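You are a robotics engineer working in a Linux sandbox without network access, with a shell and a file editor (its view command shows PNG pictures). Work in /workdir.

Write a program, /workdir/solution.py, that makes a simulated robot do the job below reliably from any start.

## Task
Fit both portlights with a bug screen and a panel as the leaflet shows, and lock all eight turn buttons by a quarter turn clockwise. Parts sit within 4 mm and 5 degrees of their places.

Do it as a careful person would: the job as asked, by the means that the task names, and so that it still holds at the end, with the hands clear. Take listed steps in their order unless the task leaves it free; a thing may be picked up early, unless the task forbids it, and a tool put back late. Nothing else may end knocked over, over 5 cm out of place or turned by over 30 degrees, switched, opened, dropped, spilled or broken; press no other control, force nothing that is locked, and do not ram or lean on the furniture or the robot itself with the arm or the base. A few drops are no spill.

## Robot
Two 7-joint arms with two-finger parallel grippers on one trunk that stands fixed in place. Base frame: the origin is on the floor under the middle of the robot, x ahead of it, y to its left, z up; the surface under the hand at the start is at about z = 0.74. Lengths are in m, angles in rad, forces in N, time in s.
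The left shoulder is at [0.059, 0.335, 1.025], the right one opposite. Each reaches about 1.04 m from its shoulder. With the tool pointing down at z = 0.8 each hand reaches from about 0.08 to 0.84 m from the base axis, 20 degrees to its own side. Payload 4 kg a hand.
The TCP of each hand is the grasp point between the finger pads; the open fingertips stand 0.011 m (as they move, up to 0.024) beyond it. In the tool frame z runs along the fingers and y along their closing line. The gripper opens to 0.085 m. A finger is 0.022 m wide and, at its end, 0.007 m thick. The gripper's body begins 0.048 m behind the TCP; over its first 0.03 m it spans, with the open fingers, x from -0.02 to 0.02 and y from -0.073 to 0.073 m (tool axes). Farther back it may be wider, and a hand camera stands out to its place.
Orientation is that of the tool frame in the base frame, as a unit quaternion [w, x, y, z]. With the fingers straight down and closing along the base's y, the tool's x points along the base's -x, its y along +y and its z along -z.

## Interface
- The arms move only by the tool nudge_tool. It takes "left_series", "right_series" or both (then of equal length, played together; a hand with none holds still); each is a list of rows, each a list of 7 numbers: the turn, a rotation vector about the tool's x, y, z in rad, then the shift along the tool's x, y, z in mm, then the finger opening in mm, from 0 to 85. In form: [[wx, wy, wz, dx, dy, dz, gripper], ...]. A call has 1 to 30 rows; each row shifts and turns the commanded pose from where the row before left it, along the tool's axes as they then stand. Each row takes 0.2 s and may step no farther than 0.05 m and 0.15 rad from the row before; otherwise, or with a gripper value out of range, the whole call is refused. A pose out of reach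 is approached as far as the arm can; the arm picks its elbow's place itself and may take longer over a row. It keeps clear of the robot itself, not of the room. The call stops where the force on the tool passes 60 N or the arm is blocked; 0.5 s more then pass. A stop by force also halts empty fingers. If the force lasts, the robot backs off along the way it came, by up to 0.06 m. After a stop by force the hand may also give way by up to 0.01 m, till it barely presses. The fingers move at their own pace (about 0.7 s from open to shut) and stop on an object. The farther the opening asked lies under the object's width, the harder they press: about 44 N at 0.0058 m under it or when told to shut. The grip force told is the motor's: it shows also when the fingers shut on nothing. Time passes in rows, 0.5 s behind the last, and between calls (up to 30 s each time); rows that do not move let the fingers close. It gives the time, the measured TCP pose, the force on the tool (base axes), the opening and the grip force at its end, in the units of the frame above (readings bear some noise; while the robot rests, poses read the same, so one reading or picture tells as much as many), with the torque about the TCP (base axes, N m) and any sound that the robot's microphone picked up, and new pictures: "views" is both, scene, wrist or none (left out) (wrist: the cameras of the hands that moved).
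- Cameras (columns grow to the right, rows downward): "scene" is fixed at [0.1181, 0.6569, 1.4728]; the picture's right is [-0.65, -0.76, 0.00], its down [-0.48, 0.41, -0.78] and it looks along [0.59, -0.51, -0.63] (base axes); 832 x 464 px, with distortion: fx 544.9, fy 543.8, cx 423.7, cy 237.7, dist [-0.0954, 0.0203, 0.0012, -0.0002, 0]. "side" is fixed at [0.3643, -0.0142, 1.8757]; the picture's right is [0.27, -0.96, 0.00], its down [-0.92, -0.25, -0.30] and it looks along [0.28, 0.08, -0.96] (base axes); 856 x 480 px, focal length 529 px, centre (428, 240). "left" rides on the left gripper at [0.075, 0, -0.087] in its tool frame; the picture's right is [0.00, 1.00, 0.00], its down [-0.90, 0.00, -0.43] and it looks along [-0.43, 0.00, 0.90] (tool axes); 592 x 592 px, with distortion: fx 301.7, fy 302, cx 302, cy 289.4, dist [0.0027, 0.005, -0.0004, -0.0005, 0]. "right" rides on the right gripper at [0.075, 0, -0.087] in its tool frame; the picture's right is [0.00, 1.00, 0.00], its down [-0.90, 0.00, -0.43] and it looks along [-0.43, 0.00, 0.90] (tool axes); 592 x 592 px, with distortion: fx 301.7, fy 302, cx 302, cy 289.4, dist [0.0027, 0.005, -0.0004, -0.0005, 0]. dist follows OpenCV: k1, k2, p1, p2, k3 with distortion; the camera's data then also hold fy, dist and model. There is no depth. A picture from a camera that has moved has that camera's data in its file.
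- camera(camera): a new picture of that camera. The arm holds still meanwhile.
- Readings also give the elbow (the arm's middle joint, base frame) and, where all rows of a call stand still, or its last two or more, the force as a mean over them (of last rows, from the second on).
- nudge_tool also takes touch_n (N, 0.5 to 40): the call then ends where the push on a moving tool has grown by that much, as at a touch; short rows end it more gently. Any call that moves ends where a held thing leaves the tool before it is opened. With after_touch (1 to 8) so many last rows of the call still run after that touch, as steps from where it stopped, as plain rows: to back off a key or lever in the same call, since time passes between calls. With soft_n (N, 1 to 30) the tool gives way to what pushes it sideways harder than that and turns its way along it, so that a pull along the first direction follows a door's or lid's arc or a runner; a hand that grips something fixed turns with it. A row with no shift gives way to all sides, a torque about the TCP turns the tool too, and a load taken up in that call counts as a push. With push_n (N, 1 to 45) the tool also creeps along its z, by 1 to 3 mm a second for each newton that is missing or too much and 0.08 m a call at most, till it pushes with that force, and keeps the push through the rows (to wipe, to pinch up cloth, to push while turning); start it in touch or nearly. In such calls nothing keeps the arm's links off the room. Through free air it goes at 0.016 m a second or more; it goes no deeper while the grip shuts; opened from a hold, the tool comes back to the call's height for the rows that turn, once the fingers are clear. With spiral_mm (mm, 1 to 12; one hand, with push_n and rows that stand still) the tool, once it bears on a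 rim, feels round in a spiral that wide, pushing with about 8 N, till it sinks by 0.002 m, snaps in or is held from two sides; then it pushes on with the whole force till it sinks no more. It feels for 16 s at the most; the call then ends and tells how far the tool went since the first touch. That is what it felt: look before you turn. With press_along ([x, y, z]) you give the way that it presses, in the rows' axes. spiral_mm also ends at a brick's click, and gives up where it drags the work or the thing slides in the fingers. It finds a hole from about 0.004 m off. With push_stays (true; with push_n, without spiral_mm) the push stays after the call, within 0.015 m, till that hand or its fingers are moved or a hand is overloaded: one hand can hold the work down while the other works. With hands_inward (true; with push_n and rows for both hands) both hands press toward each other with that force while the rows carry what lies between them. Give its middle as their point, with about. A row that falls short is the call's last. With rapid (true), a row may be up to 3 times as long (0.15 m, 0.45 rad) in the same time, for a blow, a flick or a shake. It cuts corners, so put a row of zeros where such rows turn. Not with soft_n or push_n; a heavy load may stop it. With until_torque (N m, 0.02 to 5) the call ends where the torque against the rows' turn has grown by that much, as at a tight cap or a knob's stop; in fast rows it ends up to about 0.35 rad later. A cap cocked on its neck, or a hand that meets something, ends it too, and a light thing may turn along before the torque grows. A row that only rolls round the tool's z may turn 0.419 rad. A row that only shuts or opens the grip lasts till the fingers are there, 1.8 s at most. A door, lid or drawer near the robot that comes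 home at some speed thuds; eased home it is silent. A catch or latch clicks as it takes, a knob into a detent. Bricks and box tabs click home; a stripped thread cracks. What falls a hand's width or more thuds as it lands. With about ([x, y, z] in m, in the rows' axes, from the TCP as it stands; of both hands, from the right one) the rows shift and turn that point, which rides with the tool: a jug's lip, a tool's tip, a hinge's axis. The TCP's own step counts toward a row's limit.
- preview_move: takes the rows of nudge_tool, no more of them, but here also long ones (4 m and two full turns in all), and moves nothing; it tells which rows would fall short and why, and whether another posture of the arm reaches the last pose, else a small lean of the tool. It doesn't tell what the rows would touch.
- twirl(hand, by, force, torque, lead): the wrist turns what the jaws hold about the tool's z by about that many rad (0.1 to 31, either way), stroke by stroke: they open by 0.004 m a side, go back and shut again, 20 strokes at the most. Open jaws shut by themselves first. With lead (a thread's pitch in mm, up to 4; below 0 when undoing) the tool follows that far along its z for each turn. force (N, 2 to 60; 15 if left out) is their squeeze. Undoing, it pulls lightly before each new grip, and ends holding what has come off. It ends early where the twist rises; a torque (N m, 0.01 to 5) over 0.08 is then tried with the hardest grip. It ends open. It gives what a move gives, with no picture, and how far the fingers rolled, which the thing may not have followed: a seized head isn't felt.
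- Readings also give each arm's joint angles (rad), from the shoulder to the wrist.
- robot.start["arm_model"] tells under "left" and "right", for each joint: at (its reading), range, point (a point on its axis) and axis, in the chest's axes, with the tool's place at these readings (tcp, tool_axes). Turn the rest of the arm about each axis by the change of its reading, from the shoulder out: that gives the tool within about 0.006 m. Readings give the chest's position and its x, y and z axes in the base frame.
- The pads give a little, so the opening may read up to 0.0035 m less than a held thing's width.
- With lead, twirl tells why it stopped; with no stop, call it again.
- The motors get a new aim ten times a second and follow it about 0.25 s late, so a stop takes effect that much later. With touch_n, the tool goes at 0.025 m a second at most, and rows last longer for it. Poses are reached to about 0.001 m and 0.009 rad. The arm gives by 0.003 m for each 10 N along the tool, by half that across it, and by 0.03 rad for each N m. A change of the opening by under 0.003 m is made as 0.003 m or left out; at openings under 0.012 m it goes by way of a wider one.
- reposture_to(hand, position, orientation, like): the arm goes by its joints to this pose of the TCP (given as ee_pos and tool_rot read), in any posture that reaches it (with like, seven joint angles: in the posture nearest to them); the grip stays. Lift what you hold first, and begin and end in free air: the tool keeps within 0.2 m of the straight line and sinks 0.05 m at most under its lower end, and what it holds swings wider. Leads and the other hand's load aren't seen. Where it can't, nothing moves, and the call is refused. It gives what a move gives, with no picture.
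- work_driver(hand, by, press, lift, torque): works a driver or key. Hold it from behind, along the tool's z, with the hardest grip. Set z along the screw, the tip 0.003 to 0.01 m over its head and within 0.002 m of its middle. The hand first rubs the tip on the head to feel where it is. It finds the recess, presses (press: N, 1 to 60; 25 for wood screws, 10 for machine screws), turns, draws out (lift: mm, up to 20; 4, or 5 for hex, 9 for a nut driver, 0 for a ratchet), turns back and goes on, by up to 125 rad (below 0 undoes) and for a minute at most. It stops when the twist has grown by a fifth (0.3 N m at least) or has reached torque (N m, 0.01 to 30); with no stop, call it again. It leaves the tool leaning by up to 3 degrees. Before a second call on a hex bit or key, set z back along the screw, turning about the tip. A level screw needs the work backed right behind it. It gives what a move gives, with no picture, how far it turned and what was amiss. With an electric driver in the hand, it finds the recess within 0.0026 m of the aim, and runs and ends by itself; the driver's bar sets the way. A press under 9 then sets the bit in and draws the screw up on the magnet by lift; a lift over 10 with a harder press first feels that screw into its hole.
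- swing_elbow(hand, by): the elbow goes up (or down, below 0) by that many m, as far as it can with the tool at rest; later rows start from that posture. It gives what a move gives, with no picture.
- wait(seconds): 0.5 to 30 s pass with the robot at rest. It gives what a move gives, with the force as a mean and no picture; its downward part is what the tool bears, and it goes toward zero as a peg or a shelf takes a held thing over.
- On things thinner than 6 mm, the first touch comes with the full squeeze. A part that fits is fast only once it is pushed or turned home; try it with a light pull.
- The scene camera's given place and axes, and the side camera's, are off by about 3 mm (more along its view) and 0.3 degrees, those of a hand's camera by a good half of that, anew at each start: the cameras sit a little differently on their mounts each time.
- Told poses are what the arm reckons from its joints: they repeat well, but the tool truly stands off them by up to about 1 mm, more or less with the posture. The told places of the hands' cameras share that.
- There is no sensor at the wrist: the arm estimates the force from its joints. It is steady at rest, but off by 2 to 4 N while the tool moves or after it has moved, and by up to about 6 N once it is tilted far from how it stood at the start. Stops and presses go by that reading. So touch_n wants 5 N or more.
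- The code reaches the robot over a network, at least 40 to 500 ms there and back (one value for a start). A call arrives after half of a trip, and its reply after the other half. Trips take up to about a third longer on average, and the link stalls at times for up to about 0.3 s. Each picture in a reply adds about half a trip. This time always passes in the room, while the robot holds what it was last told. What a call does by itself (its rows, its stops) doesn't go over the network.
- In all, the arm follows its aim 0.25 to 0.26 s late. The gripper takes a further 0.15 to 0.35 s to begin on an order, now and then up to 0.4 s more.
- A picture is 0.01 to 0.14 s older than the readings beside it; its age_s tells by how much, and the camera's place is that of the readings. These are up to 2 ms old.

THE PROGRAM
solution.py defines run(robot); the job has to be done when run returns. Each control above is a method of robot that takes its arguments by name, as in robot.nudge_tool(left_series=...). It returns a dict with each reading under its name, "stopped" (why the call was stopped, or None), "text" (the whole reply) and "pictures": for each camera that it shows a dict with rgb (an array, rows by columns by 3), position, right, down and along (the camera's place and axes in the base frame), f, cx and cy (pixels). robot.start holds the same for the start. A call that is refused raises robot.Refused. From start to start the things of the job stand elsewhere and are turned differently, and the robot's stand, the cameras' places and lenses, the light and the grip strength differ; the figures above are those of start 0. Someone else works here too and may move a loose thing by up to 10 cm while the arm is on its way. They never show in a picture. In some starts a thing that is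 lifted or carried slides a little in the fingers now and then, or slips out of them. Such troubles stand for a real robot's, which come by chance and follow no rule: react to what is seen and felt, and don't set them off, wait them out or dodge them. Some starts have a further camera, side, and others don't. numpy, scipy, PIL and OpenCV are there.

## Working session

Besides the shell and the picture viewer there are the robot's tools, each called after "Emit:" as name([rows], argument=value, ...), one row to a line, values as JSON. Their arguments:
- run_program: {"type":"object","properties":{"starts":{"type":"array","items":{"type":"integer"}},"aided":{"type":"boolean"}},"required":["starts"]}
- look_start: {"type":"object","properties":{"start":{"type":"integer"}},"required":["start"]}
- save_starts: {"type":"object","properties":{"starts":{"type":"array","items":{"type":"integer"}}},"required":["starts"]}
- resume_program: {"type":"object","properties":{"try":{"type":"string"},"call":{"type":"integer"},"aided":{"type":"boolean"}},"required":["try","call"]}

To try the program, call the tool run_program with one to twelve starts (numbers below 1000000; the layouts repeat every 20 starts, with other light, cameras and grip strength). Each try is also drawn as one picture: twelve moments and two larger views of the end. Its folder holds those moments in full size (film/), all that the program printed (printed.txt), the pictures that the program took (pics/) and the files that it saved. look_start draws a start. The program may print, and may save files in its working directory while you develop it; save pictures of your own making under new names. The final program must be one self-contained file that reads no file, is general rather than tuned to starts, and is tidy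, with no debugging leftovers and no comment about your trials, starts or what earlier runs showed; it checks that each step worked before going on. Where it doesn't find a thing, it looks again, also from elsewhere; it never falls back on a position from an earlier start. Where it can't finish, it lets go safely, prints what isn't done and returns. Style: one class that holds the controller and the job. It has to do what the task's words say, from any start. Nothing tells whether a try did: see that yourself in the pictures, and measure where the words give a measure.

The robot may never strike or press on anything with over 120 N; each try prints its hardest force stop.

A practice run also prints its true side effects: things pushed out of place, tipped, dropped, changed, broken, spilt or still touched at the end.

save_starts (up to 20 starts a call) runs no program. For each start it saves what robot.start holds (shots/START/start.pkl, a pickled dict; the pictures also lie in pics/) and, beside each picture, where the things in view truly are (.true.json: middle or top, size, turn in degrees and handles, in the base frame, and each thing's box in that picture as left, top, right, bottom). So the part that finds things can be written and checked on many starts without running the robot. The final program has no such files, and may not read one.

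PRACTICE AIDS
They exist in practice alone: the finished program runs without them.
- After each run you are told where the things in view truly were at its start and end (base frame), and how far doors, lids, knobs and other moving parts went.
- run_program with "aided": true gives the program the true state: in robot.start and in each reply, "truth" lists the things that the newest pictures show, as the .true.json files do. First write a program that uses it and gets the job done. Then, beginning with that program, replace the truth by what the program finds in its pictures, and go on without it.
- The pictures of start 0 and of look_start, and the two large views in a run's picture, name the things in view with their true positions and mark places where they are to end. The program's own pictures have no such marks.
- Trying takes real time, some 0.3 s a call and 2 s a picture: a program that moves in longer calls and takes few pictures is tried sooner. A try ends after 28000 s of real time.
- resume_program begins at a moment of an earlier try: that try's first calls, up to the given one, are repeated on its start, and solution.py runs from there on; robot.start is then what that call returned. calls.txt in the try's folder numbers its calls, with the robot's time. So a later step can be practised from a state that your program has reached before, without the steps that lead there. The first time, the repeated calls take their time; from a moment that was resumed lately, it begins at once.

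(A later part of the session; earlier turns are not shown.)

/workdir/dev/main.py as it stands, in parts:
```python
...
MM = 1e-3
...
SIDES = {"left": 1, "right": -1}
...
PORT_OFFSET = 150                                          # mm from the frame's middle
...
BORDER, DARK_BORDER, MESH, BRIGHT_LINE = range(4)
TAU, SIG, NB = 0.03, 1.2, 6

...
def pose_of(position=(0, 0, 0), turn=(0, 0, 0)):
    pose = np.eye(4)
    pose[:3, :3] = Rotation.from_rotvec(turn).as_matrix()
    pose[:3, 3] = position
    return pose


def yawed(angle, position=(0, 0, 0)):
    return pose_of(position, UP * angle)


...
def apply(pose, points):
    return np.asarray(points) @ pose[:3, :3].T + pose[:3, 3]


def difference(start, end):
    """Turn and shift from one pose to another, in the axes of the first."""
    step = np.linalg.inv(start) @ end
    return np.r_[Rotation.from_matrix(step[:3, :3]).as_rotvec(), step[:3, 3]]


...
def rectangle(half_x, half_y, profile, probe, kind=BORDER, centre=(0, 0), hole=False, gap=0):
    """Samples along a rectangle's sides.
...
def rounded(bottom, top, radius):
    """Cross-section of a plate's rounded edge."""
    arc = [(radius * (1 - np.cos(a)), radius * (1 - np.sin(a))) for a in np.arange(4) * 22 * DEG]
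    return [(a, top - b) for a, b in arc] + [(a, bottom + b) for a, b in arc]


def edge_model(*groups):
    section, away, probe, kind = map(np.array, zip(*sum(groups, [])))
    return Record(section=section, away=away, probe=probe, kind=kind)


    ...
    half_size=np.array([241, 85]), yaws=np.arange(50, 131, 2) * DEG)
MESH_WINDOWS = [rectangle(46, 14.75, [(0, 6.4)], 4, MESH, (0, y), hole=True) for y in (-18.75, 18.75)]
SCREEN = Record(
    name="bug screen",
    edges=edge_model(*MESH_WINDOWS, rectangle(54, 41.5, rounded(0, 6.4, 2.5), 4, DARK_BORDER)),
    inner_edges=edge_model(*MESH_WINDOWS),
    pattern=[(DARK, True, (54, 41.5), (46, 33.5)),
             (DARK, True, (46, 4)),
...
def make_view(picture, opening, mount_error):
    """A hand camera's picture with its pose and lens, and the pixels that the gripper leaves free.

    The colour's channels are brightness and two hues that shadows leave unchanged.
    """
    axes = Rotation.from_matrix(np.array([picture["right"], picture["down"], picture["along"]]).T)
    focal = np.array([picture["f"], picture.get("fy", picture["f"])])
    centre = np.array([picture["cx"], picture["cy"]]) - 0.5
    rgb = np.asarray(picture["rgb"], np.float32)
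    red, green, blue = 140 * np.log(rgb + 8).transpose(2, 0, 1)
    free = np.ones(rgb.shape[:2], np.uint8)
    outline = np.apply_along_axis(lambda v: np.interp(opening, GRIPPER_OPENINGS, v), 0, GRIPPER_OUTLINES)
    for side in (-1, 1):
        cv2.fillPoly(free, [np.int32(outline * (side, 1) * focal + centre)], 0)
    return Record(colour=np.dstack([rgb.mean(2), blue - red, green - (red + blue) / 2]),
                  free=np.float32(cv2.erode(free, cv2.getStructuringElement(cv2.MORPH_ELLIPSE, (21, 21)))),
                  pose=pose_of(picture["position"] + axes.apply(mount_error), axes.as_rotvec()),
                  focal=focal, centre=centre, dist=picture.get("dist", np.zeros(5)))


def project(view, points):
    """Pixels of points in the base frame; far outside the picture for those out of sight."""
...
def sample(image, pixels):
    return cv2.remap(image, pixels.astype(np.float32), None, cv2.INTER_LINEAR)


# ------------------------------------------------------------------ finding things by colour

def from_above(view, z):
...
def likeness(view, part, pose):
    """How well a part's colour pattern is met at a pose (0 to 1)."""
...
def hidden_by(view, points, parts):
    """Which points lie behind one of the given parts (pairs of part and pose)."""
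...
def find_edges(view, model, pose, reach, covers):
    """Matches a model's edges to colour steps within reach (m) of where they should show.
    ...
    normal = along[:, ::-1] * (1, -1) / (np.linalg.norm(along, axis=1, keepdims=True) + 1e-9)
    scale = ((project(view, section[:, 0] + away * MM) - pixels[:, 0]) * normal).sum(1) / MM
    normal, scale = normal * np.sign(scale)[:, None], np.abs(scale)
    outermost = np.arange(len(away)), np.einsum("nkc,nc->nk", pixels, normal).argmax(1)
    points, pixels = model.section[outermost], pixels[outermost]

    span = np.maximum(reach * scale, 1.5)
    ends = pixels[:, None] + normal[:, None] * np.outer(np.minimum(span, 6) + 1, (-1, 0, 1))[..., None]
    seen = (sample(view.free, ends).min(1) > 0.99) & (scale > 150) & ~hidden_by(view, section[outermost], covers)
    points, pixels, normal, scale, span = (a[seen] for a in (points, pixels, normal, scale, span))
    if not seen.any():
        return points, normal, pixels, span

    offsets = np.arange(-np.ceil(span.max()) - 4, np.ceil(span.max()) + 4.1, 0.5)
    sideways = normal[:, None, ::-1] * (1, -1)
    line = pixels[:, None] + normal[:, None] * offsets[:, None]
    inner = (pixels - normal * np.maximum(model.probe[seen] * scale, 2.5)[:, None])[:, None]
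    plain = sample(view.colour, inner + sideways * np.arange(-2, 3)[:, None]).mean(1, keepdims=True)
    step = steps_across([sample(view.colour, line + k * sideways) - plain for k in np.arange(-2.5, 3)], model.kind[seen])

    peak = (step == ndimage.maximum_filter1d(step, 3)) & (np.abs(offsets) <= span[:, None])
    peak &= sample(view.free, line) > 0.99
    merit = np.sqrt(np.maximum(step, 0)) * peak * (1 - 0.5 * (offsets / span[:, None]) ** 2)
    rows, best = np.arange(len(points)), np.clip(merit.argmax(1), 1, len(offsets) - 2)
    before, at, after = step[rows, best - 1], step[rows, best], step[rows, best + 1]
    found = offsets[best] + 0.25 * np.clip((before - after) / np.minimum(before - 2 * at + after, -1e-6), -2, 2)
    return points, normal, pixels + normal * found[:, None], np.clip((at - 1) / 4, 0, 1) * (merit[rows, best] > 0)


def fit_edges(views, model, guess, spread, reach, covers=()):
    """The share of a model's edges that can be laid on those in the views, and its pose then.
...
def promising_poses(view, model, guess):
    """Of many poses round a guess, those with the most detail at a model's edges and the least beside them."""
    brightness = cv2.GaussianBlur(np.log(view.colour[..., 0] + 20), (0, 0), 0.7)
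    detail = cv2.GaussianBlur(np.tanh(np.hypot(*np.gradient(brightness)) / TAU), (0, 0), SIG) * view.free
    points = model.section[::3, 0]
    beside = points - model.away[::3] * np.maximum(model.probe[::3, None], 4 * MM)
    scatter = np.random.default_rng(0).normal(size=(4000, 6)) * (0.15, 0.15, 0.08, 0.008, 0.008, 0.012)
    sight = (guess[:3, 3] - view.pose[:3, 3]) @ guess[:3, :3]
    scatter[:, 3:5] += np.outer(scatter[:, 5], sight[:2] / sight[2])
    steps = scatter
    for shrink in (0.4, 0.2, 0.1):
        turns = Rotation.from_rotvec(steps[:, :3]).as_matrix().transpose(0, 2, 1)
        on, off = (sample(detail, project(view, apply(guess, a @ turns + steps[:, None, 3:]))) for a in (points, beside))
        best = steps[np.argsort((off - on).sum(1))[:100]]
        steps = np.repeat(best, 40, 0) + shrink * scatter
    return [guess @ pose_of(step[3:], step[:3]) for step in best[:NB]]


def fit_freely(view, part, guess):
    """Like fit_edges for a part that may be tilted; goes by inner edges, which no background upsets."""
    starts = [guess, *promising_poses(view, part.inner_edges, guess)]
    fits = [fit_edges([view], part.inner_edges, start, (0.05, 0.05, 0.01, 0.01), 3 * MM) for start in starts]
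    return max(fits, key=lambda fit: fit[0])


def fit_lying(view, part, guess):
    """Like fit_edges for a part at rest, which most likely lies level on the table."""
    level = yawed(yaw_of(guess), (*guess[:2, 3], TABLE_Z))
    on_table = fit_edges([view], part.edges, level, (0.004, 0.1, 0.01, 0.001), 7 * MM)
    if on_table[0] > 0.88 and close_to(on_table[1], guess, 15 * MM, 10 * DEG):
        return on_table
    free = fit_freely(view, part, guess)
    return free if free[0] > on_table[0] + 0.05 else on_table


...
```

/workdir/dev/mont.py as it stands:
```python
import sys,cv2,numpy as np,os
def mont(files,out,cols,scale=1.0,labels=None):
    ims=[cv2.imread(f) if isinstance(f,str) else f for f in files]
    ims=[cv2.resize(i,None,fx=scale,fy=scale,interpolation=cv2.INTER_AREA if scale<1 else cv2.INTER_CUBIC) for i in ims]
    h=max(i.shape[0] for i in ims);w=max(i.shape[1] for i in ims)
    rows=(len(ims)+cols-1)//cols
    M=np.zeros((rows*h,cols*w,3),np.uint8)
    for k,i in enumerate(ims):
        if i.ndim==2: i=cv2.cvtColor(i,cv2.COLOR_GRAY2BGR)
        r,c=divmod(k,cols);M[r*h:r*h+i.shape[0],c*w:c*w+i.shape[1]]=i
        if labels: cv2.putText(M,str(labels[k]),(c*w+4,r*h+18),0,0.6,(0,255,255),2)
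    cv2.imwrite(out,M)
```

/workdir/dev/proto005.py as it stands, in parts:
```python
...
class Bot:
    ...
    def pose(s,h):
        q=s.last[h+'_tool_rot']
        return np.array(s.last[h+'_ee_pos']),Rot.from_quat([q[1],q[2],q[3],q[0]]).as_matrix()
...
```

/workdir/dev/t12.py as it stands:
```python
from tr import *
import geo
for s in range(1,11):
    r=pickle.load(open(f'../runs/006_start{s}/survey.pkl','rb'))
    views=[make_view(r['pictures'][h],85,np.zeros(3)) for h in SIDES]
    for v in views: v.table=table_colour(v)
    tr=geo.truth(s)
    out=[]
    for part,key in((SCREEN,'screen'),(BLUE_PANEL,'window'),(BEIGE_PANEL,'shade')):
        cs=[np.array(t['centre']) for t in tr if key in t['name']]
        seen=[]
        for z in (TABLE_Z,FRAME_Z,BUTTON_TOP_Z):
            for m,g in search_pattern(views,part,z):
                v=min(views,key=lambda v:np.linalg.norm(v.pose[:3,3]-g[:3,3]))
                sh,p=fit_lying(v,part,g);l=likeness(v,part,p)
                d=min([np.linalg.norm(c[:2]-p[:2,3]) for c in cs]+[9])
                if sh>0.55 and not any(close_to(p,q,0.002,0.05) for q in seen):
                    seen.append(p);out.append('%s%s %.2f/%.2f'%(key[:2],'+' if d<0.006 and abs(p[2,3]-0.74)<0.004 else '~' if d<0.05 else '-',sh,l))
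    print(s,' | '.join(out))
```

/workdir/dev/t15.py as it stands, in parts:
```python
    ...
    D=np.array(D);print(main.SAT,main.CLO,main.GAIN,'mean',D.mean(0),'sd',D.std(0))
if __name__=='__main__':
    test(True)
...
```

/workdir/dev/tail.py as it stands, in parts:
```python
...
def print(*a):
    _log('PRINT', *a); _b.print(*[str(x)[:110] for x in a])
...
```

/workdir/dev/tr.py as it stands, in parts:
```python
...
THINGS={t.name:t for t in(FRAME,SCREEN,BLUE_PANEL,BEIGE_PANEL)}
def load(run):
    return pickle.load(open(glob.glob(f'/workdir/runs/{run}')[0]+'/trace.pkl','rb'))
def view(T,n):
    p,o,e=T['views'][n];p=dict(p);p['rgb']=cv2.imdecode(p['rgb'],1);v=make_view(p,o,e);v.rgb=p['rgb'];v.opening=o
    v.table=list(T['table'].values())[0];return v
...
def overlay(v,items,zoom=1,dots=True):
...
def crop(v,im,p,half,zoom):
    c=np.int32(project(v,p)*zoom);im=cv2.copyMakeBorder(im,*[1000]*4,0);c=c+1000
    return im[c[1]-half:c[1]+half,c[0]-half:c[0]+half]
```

View /workdir/dev/m1.png

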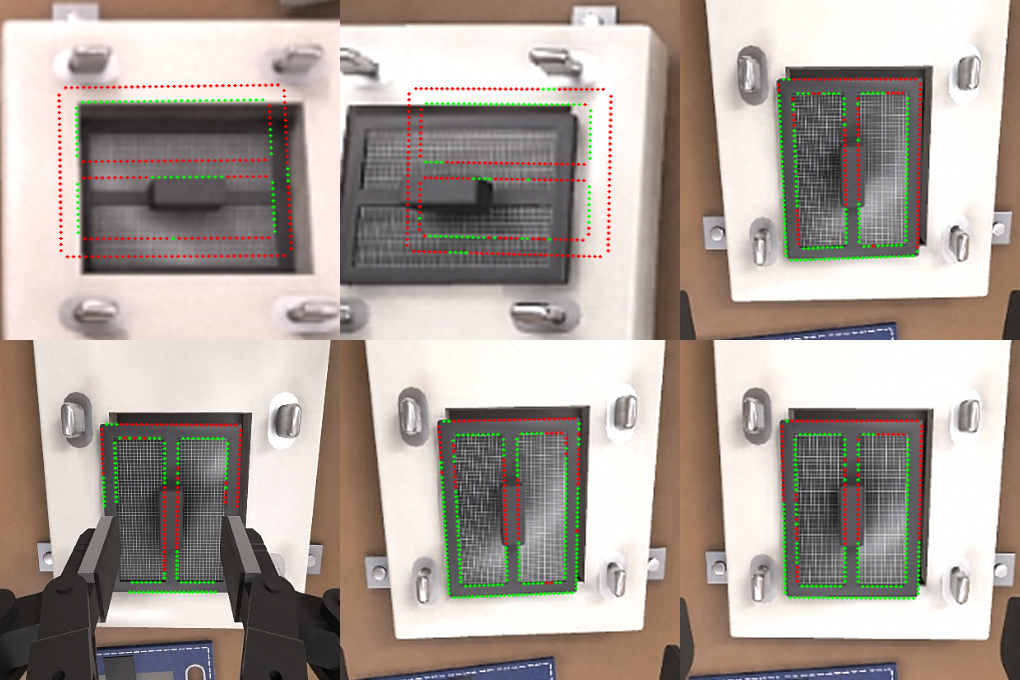

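```bash
cd /workdir/dev && cat > mkset.py <<'EOF'
from tr import *
import sys
S=[]
for run in sys.argv[1:]:
    T=load(run);last=-9
    for n,fn,name,g,(s,p) in T['fits']:
        if 'bug screen'!=name: 
            if fn in('fit_lying','fit_freely') and s>0.9 and abs(p[2,3]-0.775)>0.015: S.append((run,n,name,'held' if fn=='fit_freely' else 'rest',p,T['views'][n]))
            continue
        if fn=='fit_lying' and s>0.95 and abs(p[2,3]-0.74)<0.003: S.append((run,n,name,'rest',p,T['views'][n]))
        if fn=='fit_freely':
            v=view(T,n)
            if n>last+1 and p[2,3]>0.79: ref=np.linalg.inv(v.pose)@p;k=0;S.append((run,n,name,'held',p,T['views'][n]))
            elif k<3 and (run,n) not in [('009_start0',22),('009_start0',23)]: k+=1;S.append((run,n,name,'port',v.pose@ref,T['views'][n]))
            last=n
pickle.dump(S,open('set.pkl','wb'));print(len(S))
EOF
python mkset.py 008_start1 009_start0 009_start2 009_start8 009_start9
cat > ev.py <<'EOF'
from tr import *
import main
def cases(name):
    for run,n,nm,kind,p,raw in pickle.load(open('set.pkl','rb')):
        if name in nm:
            pic,o,e=raw;pic=dict(pic);pic['rgb']=cv2.imdecode(pic['rgb'],1);v=make_view(pic,o,e);v.rgb=pic['rgb']
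            yield run,n,THINGS[nm],kind,p,v
U=np.array((57.3,57.3,57.3,1e3,1e3,1e3))
def report(label,C,f):
    R={}
    for run,n,part,kind,p,v in C:
        s,q=f(v,part,p);R.setdefault(kind,[]).append([s,*(difference(p,q)*U)])
    for k,D in R.items():
        D=np.array(D);print(label,k,len(D),'share %.2f min %.2f'%(D[:,0].mean(),D[:,0].min()),'z bias %.1f'%D[:,6].mean(),'rms',np.sqrt((D[:,1:]**2).mean(0)).round(1),'max',np.abs(D[:,1:]).max(0).round(1))
EOF
cat > t18.py <<'EOF'
from ev import *
C=list(cases('bug'))
W=[s for w in MESH_WINDOWS for s in w if abs(s[0][0,0])>0.024 or abs(s[0][0,1])>0.006]
inner=edge_model(W);outer=rectangle(54, 41.5, rounded(0, 6.4, 2.5), 4, DARK_BORDER);both=edge_model(W,outer)
f=lambda v,part,p:fit_edges([v],inner,p,(0.05,0.05,0.01,0.01),3*MM)
report('inner',C,f)
report('polish',C,lambda v,part,p:fit_edges([v],both,f(v,part,p)[1],(0.05,0.05,0.01,0.01),1.5*MM))
report('polish2',C,lambda v,part,p:fit_edges([v],both,f(v,part,p)[1],(0.05,0.05,0.01,0.01),1.0*MM))
report('tight',C,lambda v,part,p:fit_edges([v],inner,p,(0.01,0.05,0.01,0.01),3*MM))
EOF
python t18.py
```

```text
175
inner rest 20 share 0.77 min 0.53 z bias 0.2 rms [0.9 0.6 0.3 0.4 0.3 1.8] max [3.1 1.2 0.9 1.3 0.7 4.3]
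inner held 11 share 0.91 min 0.80 z bias 0.2 rms [0.6 0.3 0.3 0.2 0.1 0.5] max [1.  0.5 0.8 0.5 0.3 0.9]
inner port 28 share 0.90 min 0.66 z bias -0.0 rms [0.7 0.3 0.2 0.2 0.2 0.5] max [1.7 0.6 0.3 0.5 0.5 1.6]
polish rest 20 share 0.87 min 0.72 z bias -0.0 rms [0.7 0.5 0.1 0.1 0.1 0.3] max [2.  1.  0.2 0.2 0.2 1.1]
polish held 11 share 0.97 min 0.91 z bias 0.1 rms [0.3 0.3 0.1 0.1 0.1 0.1] max [0.8 0.6 0.1 0.2 0.2 0.2]
polish port 28 share 0.91 min 0.79 z bias 0.5 rms [0.6 0.4 0.2 0.3 0.2 0.6] max [1.4 0.7 0.3 0.8 0.7 0.9]
polish2 rest 20 share 0.87 min 0.72 z bias -0.1 rms [1.1 0.5 0.1 0.1 0.1 0.4] max [3.8 1.  0.2 0.2 0.4 1.4]
polish2 held 11 share 0.97 min 0.91 z bias 0.1 rms [0.3 0.3 0.1 0.1 0.1 0.1] max [0.8 0.6 0.1 0.2 0.2 0.2]
polish2 port 28 share 0.91 min 0.79 z bias 0.5 rms [0.6 0.4 0.2 0.2 0.2 0.6] max [1.4 0.7 0.3 0.6 0.7 0.9]
tight rest 20 share 0.75 min 0.51 z bias 0.3 rms [0.  0.1 0.3 0.4 0.2 1.8] max [0.1 0.1 0.9 1.4 0.4 4.4]
tight held 11 share 0.92 min 0.82 z bias 0.3 rms [0.1 0.  0.3 0.2 0.1 0.5] max [0.2 0.  0.8 0.6 0.3 0.9]
tight port 28 share 0.89 min 0.65 z bias -0.0 rms [0.  0.  0.1 0.2 0.2 0.5] max [0.  0.1 0.3 0.5 0.5 1.7]
```

```bash
cd /workdir/dev && python - <<'EOF'
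s=open('main.py').read()
s=s.replace('''MESH_WINDOWS = [rectangle(46, 14.75, [(0, 6.4)], 4, MESH, (0, y), hole=True) for y in (-18.75, 18.75)]
''','''MESH_WINDOWS = [sample for y in (-18.75, 18.75) for sample in rectangle(46, 14.75, [(0, 6.4)], 4, MESH, (0, y), True)
                if (np.abs(sample[0][0, :2]) > (24 * MM, 6 * MM)).any()]
''').replace("edge_model(*MESH_WINDOWS","edge_model(MESH_WINDOWS")
open('main.py','w').write(s)
EOF
cat > t19.py <<'EOF'
from ev import *
import sys,time
def pert(label,C,reps=2):
    rng=np.random.default_rng(1);R={}
    for run,n,part,kind,p,v in C:
        for r in range(reps):
            d=rng.uniform(-1,1,6)*(0.17,0.17,0.12,0.009,0.009,0.012)
            s,q=fit_freely(v,part,p@pose_of(d[3:],d[:3]));e=np.abs(difference(p,q)*U)
            ok=(e<(5,5,2,2,2,5)).all();R.setdefault(kind,[]).append((ok,s))
    print(label,{k:'%d/%d okmin %.2f badmax %.2f'%(sum(o for o,s in r),len(r),min(s for o,s in r if o),max([s for o,s in r if not o]+[0])) for k,r in R.items()})
if __name__=='__main__':
    C=list(cases('bug'));P=list(cases('panel'))[::3]
    report('panel inner',P,lambda v,part,p:fit_edges([v],part.inner_edges,p,(0.05,0.05,0.01,0.01),3*MM))
    for a in((0.03,1.2,6),(0.06,1.2,6),(0.03,2,6),(0.015,1.2,6)):
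        main.TAU,main.SIG,main.NB=a
        pert('S %s'%(a,),C);pert('P',P)
EOF
time python t19.py
```

```text
panel inner rest 6 share 1.00 min 0.98 z bias 0.0 rms [0.1 0.1 0.  0.  0.  0.1] max [0.3 0.3 0.  0.1 0.  0.2]
panel inner held 33 share 0.98 min 0.90 z bias 0.0 rms [0.  0.1 0.  0.1 0.  0. ] max [0.1 0.2 0.  0.1 0.  0. ]
S (0.03, 1.2, 6) {'rest': '24/40 okmin 0.59 badmax 0.85', 'held': '10/22 okmin 0.84 badmax 0.92', 'port': '33/56 okmin 0.82 badmax 0.92'}
P {'rest': '12/12 okmin 0.98 badmax 0.00', 'held': '66/66 okmin 0.90 badmax 0.00'}
S (0.06, 1.2, 6) {'rest': '29/40 okmin 0.52 badmax 0.90', 'held': '18/22 okmin 0.77 badmax 0.91', 'port': '42/56 okmin 0.81 badmax 0.86'}
P {'rest': '12/12 okmin 0.98 badmax 0.00', 'held': '66/66 okmin 0.90 badmax 0.00'}
S (0.03, 2, 6) {'rest': '26/40 okmin 0.52 badmax 0.91', 'held': '11/22 okmin 0.77 badmax 0.91', 'port': '38/56 okmin 0.61 badmax 0.88'}
P {'rest': '12/12 okmin 0.98 badmax 0.00', 'held': '66/66 okmin 0.90 badmax 0.00'}
S (0.015, 1.2, 6) {'rest': '18/40 okmin 0.61 badmax 0.86', 'held': '2/22 okmin 0.98 badmax 0.89', 'port': '22/56 okmin 0.71 badmax 0.88'}
P {'rest': '11/12 okmin 0.98 badmax 0.58', 'held': '59/66 okmin 0.85 badmax 0.72'}
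real	3m25.196s
user	3m25.409s
sys	0m2.516s
```

```bash
cd /workdir/dev && cat > t20.py <<'EOF'
from ev import *
main.TAU,main.SIG,main.NB=0.06,1.2,6
rng=np.random.default_rng(1);ims=[]
for run,n,part,kind,p,v in cases('bug'):
    d=rng.uniform(-1,1,6)*(0.17,0.17,0.12,0.009,0.009,0.012)
    g=p@pose_of(d[3:],d[:3])
    s,q=fit_freely(v,part,g);e=difference(p,q)*U
    if not (np.abs(e)<(5,5,2,2,2,5)).all():
        s0=fit_edges([v],part.inner_edges,p,(0.05,0.05,0.01,0.01),3*MM)[0]
        c=promising_poses(v,part.inner_edges,g)[0]
        print(run,n,kind,'%.2f vs %.2f'%(s,s0),e.round(1),(difference(p,c)*U).round(0))
        if len(ims)<6: ims.append(crop(v,overlay(v,[(part.inner_edges,q)],1.5),p[:3,3],210,1.5))
mont(ims,'m1.png',3,1)
EOF
python t20.py
```

```text
008_start1 10 rest 0.83 vs 0.80 [-7.3 -2.1  0.   0.2 -0.5  2.3] [ 3.  6.  0.  1. -0. -4.]
008_start1 32 rest 0.68 vs 0.72 [-4.4 -7.8 -0.2 -0.8 -0.2 -0.1] [-5. -9. -0.  0. -1. -4.]
009_start0 10 rest 0.83 vs 0.82 [-1.9 -9.4  0.3  0.3  0.  -1.3] [ -2. -11.   0.   0.  -0.  -7.]
009_start0 13 port 0.79 vs 0.88 [ 3.3 -6.9  1.8 -0.5 -0.8 -2.6] [-6.  6. -1.  0.  1.  2.]
009_start0 14 port 0.75 vs 0.90 [-3.2  5.1 -1.3  1.   0.2  0.8] [-5. 17. -2.  5.  0.  3.]
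009_start2 10 rest 0.46 vs 0.53 [  0.2 -15.3  -0.2 -15.5   0.6  -5.2] [  0. -14.   1. -17.  -0. -10.]
009_start2 12 held 0.91 vs 0.87 [ 6.   1.3  0.3 -0.1 -0.2  1.7] [ 8.  3.  0. -1. -0. -0.]
009_start8 13 port 0.74 vs 1.00 [-4.9 -8.   2.5 -5.2 -3.  11.5] [-1. -4.  2.  3. -3. 10.]
009_start8 18 held 0.89 vs 0.88 [-18.6  -0.4  -0.3  -0.8  -2.6  18.6] [-17.  -2.   1.   0.  -3.  14.]
009_start8 32 port 0.81 vs 0.92 [-0.1 -5.9 -0.6 -0.8 -0.3  0.4] [  2.   0.  -1.   6. -11.  13.]
009_start9 10 rest 0.70 vs 0.59 [6.5 0.  0.2 0.5 0.5 1.3] [ 6. -0.  1. -0. -0. -1.]
009_start9 21 held 0.77 vs 0.80 [-1.4 -3.2 -0.3  8.3  0.1  0.5] [12. -1.  3. -1. -1. -2.]
009_start9 22 port 0.65 vs 0.66 [-4.3  0.6 -0.4  8.5  0.7 -1.4] [-5.  2. -2.  8.  1. -3.]
009_start9 23 port 0.67 vs 0.70 [-2.9 -1.4 -0.5  8.7  0.7 -2. ] [-4. -0. -2.  9.  1. -4.]
```

View /workdir/dev/m1.png

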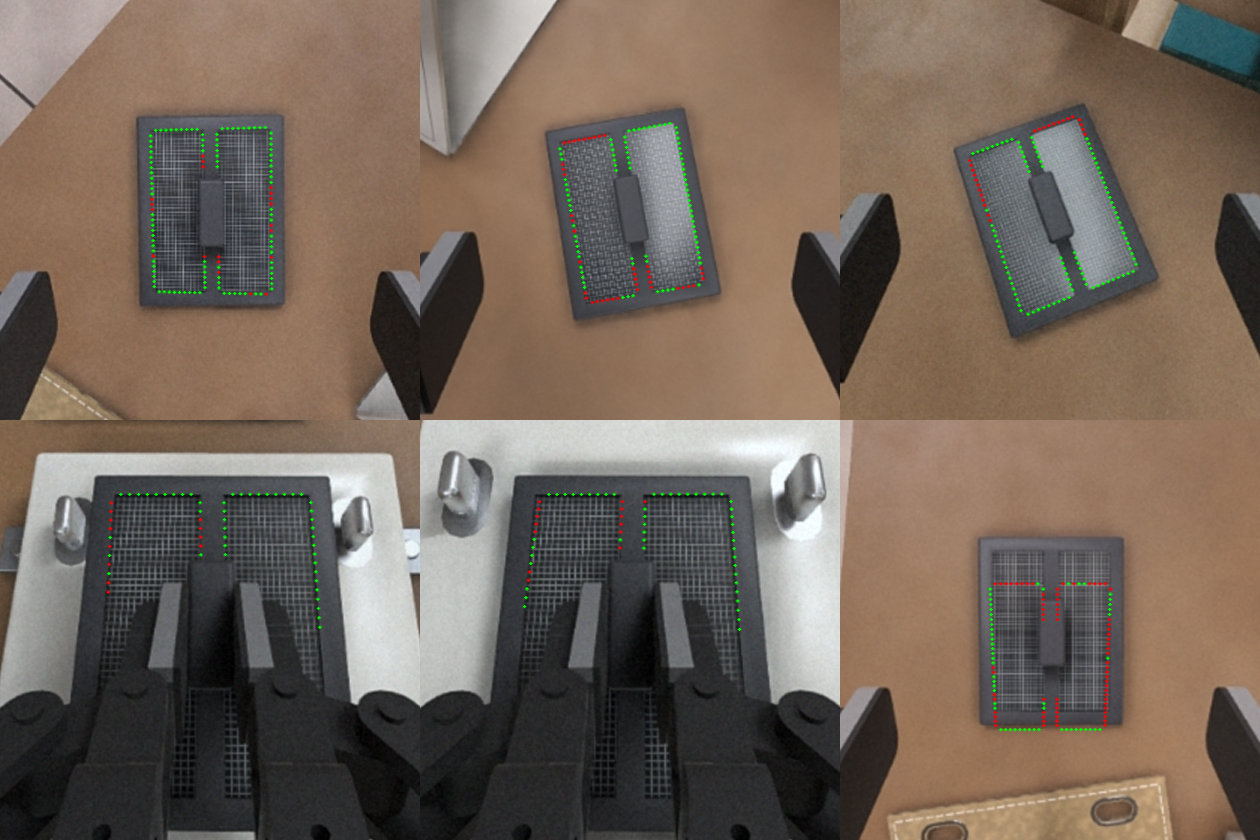

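```bash
cd /workdir/dev && python - <<'EOF'
s=open('main.py').read()
s=s.replace('''                  pose=pose_of(picture["position"] + axes.apply(mount_error), axes.as_rotvec()),
''','''                  ports=np.zeros(rgb.shape[:2], np.float32),
                  pose=pose_of(picture["position"] + axes.apply(mount_error), axes.as_rotvec()),
''')
s=s.replace('''# ------------------------------------------------------------------ finding things by colour
''','''def mark_ports(view, frame):
    """Notes where the view shows the frame's openings: a dark outline cannot be told from their walls."""
    for side in SIDES.values():
        corners = np.array([(side * PORT_OFFSET + x * 56.5, y * 44, 0) for x, y in ((1, 1), (1, -1), (-1, -1), (-1, 1))])
        cv2.fillPoly(view.ports, [np.int32(project(view, apply(frame, corners * MM)) + 0.5)], 1)


# ------------------------------------------------------------------ finding things by colour
''')
s=s.replace('''    seen = (sample(view.free, ends).min(1) > 0.99) & (scale > 150) & ~hidden_by(view, section[outermost], covers)
''','''    seen = (sample(view.free, ends).min(1) > 0.99) & (scale > 150) & ~hidden_by(view, section[outermost], covers)
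    seen &= (model.kind != DARK_BORDER) | (sample(view.ports, ends)[:, 1] < 0.5)
''')
s=s.replace('''    peak &= sample(view.free, line) > 0.99
''','''    peak &= (sample(view.free, line) > 0.99) & ((model.kind[seen, None] != DARK_BORDER) | (sample(view.ports, line) < 0.5))
''')
a=s.index('def fit_freely(');b=s.index('def fit_lying(')
s=s[:a]+'''def fit_freely(view, part, guess):
    """Like fit_edges for a part that may be tilted; searches round the guess if the fit is poor."""
    fits = [fit_edges([view], part.edges, guess, (0.05, 0.05, 0.01, 0.01), 5 * MM)]
    if fits[0][0] < GOOD:
        fits += [fit_edges([view], part.edges, start, (0.1, 0.1, 0.01, 0.01), 4 * MM)
                 for start in promising_poses(view, part.edges, guess)]
    return max(fits, key=lambda fit: fit[0])


'''+s[b:]
s=s.replace("TAU, SIG, NB = 0.03, 1.2, 6","TAU, SIG, NB, GOOD = 0.06, 1.2, 6, 0.9")
open('main.py','w').write(s)
e=open('ev.py').read()
e=e.replace("            yield run","            mark_ports(v,yawed(np.pi/2,(0.66,{'0':0.07,'1':-0.03,'2':-0.03,'8':0.07,'9':-0.13}[run[-1]],0.77)))\n            yield run")
open('ev.py','w').write(e)
EOF
cat > t21.py <<'EOF'
from t19 import *
C=list(cases('bug'))
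report('full',C,fit_freely)
for a in((0.06,1.2,6),(0.12,1.2,6),(0.12,2,6)):
    main.TAU,main.SIG,main.NB=a
    pert('S %s'%(a,),C)
EOF
time python t21.py
```

```text
full rest 20 share 0.88 min 0.72 z bias -0.0 rms [0.9 0.6 0.1 0.1 0.1 0.3] max [2.5 1.3 0.2 0.2 0.2 0.9]
full held 11 share 0.97 min 0.91 z bias 0.1 rms [0.3 0.3 0.1 0.1 0.1 0.1] max [0.8 0.6 0.1 0.2 0.2 0.2]
full port 28 share 0.92 min 0.76 z bias 0.3 rms [0.8 0.6 0.2 0.2 0.1 0.4] max [2.3 1.9 0.4 0.6 0.3 0.7]
S (0.06, 1.2, 6) {'rest': '40/40 okmin 0.72 badmax 0.00', 'held': '22/22 okmin 0.91 badmax 0.00', 'port': '55/56 okmin 0.76 badmax 0.90'}
S (0.12, 1.2, 6) {'rest': '40/40 okmin 0.72 badmax 0.00', 'held': '22/22 okmin 0.91 badmax 0.00', 'port': '55/56 okmin 0.76 badmax 0.90'}
S (0.12, 2, 6) {'rest': '40/40 okmin 0.72 badmax 0.00', 'held': '22/22 okmin 0.88 badmax 0.00', 'port': '55/56 okmin 0.76 badmax 0.90'}
real	1m43.578s
user	1m43.367s
sys	0m1.062s
```

```bash
cd /workdir/dev && python - <<'EOF'
s=open('main.py').read()
s=s.replace("TAU, SIG, NB, GOOD = 0.06, 1.2, 6, 0.9\n","").replace("/ TAU), (0, 0), SIG)","/ 0.08), (0, 0), 1.4)").replace("best[:NB]","best[:6]").replace("< GOOD:","< 0.9:")
open('main.py','w').write(s)
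EOF
cat > t22.py <<'EOF'
from ev import *
R={}
for name in('bug','panel'):
    for run,n,part,kind,p,v in cases(name):
        R.setdefault((name,kind),[]).append(len(find_edges(v,part.edges,p,MM,())[0])/len(part.edges.away))
print({k:(round(min(r),2),round(np.median(r),2)) for k,r in R.items()})
report('lying',[c for c in cases('bug') if c[3]=='rest'],fit_lying)
for run in ('008_start1','009_start0','009_start2','009_start8','009_start9'):
    T=load(run)
    for n,fn,name,g,(s,p) in T['fits']:
        if name=='bug screenseated_':
            v=view(T,n);mark_ports(v,T['frame'])
            s2,p2=fit_edges([v],SCREEN.inner_edges,g,(0.02,0.02,0.002,0.002),2.5*MM)
            s3,p3=fit_lying(v,SCREEN,g)
            print(run,n,'old %.2f new %.2f'%(s,s2),(difference(g,p2)*U).round(1),'free %.2f'%s3,(difference(g,p3)*U).round(1),'like %.2f %.2f'%(likeness(v,SCREEN,g),likeness(v,SCREEN,p3)))
EOF
python t22.py; python t12.py | sed 's/| [ws][ih][^|]*//g'
```

```text
{('bug', 'rest'): (0.52, np.float64(0.88)), ('bug', 'held'): (0.52, np.float64(0.56)), ('bug', 'port'): (0.34, np.float64(0.45)), ('panel', 'rest'): (0.5, np.float64(0.92)), ('panel', 'held'): (0.52, np.float64(0.64))}
lying rest 20 share 0.88 min 0.71 z bias 0.0 rms [0.6 0.1 0.1 0.1 0.1 0.2] max [2.6 0.3 0.2 0.3 0.2 0.5]
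008_start1 18 old 0.70 new 0.73 [ 0.   0.1  0.1  1.4  0.1 -2.1] free 0.85 [-12.2   0.3   0.2   1.4  -1.6  -6.9] like 0.87 0.62
008_start1 38 old 0.98 new 0.70 [-0.   0.  -0.2 -0.8 -0.5 -1.9] free 0.75 [-0.   0.  -0.5  0.1 -0.6 -6. ] like 0.83 0.69
009_start0 16 old 0.76 new 0.48 [-0.1  0.1 -0.2 -0.8 -0.5 -0.8] free 0.59 [-0.  -0.   0.   1.1 -1.3 -6.6] like 0.75 0.67
009_start0 24 old 0.92 new 0.65 [ 0.1  0.2 -0.  -0.2 -0.1 -1.3] free 0.83 [-7.9  0.8  0.2 -0.3 -1.5 -6.3] like 0.82 0.65
009_start2 18 old 0.83 new 0.58 [-0.1 -0.   0.4  0.3 -0.9 -1.3] free 0.72 [-0.  -0.   0.5  1.2 -1.1 -5.9] like 0.91 0.85
009_start2 27 old 0.80 new 0.61 [-0.1  0.   0.2 -0.6  0.9 -1.2] free 0.62 [ 0.  -0.   1.2 -2.   1.  -6.3] like 0.81 0.65
009_start2 28 old 0.88 new 0.75 [ 0.  -0.2 -0.2 -0.1  0.7 -1.2] free 0.76 [-0.2 -0.8 -0.1 -0.4  0.6 -2. ] like 0.79 0.76
009_start8 24 old 0.87 new 0.56 [ 0.1 -0.  -0.1  0.3  1.4 -0.7] free 0.69 [ 0.   0.  -0.2  2.5  0.9 -6.3] like 0.80 0.72
009_start8 40 old 0.58 new 0.14 [-0.   0.   0.4 -0.   0.9  0. ] free 0.85 [ 0.2  1.5  0.6 -4.6  7.6 22.8] like 0.26 0.65
009_start8 45 old 0.63 new 0.00 [ 0.  0. -0.  0.  0.  0.] free 0.84 [ 0.3  0.3  0.4 -4.6  7.8 23.2] like 0.25 0.64
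009_start8 49 old 0.34 new 0.30 [-0.1  0.   0.2 -0.1  3.8 -0.5] free 0.75 [ 1.2 -0.8  0.2 -4.7  7.9 22. ] like 0.25 0.64
009_start8 53 old 0.58 new 0.00 [ 0.  0. -0.  0.  0.  0.] free 0.83 [ 1.   0.9  0.3 -4.3  7.8 22.6] like 0.24 0.65
009_start8 54 old 0.58 new 0.00 [ 0.  0. -0.  0.  0.  0.] free 0.87 [ 0.1  2.4  0.5 -4.5  7.8 22.4] like 0.24 0.65
009_start8 59 old 0.65 new 0.00 [ 0.  0. -0.  0.  0.  0.] free 0.86 [-0.7  1.   0.6 -4.5  7.8 23.5] like 0.24 0.67
009_start9 16 old 0.99 new 0.67 [ 0.2  0.2  0.5 -1.1 -0.4 -1.8] free 0.71 [ 0.   0.   0.5 -1.2 -1.3 -6.2] like 0.81 0.72
009_start9 24 old 0.70 new 0.44 [ 0.1 -0.  -0.1  0.8 -0.3 -0.9] free 0.61 [-5.9 -3.3  0.4  0.1 -1.2 -4.4] like 0.94 0.81
1 sc+ 0.57/0.89 | sc+ 0.60/0.86 | sc+ 0.59/0.86 
2 sc~ 0.60/0.92 | sc+ 0.60/0.81 | sc+ 0.58/0.91 
3 sc+ 0.88/0.66 | sc~ 0.66/0.52 | sc~ 0.58/0.51 
4 sc~ 0.61/0.91 | sc+ 0.67/0.77 | sc~ 0.57/0.63 | sc~ 0.61/0.91 | sc~ 0.55/0.61 | sc~ 0.55/0.64 
5 sc+ 0.57/0.90 | sc+ 0.73/0.72 | sc+ 0.58/0.90 | sc+ 0.74/0.73 
6 sc+ 0.80/0.91 | sc+ 0.56/0.87 | sc+ 0.81/0.91 
7 sc+ 0.62/0.88 | sc+ 0.67/0.82 | sc+ 0.63/0.89 | sc+ 0.65/0.82 | sc~ 0.57/0.68 | sc~ 0.58/0.64 
8 sc~ 0.78/0.91 | sc+ 0.60/0.86 | sc~ 0.58/0.82 | sc~ 0.60/0.71 
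9 sc~ 0.60/0.93 | sc+ 0.57/0.93 | sc~ 0.60/0.93 
10 sc+ 0.65/0.91 | sc+ 0.64/0.85 | sc~ 0.62/0.72 | sc~ 0.60/0.69 
```

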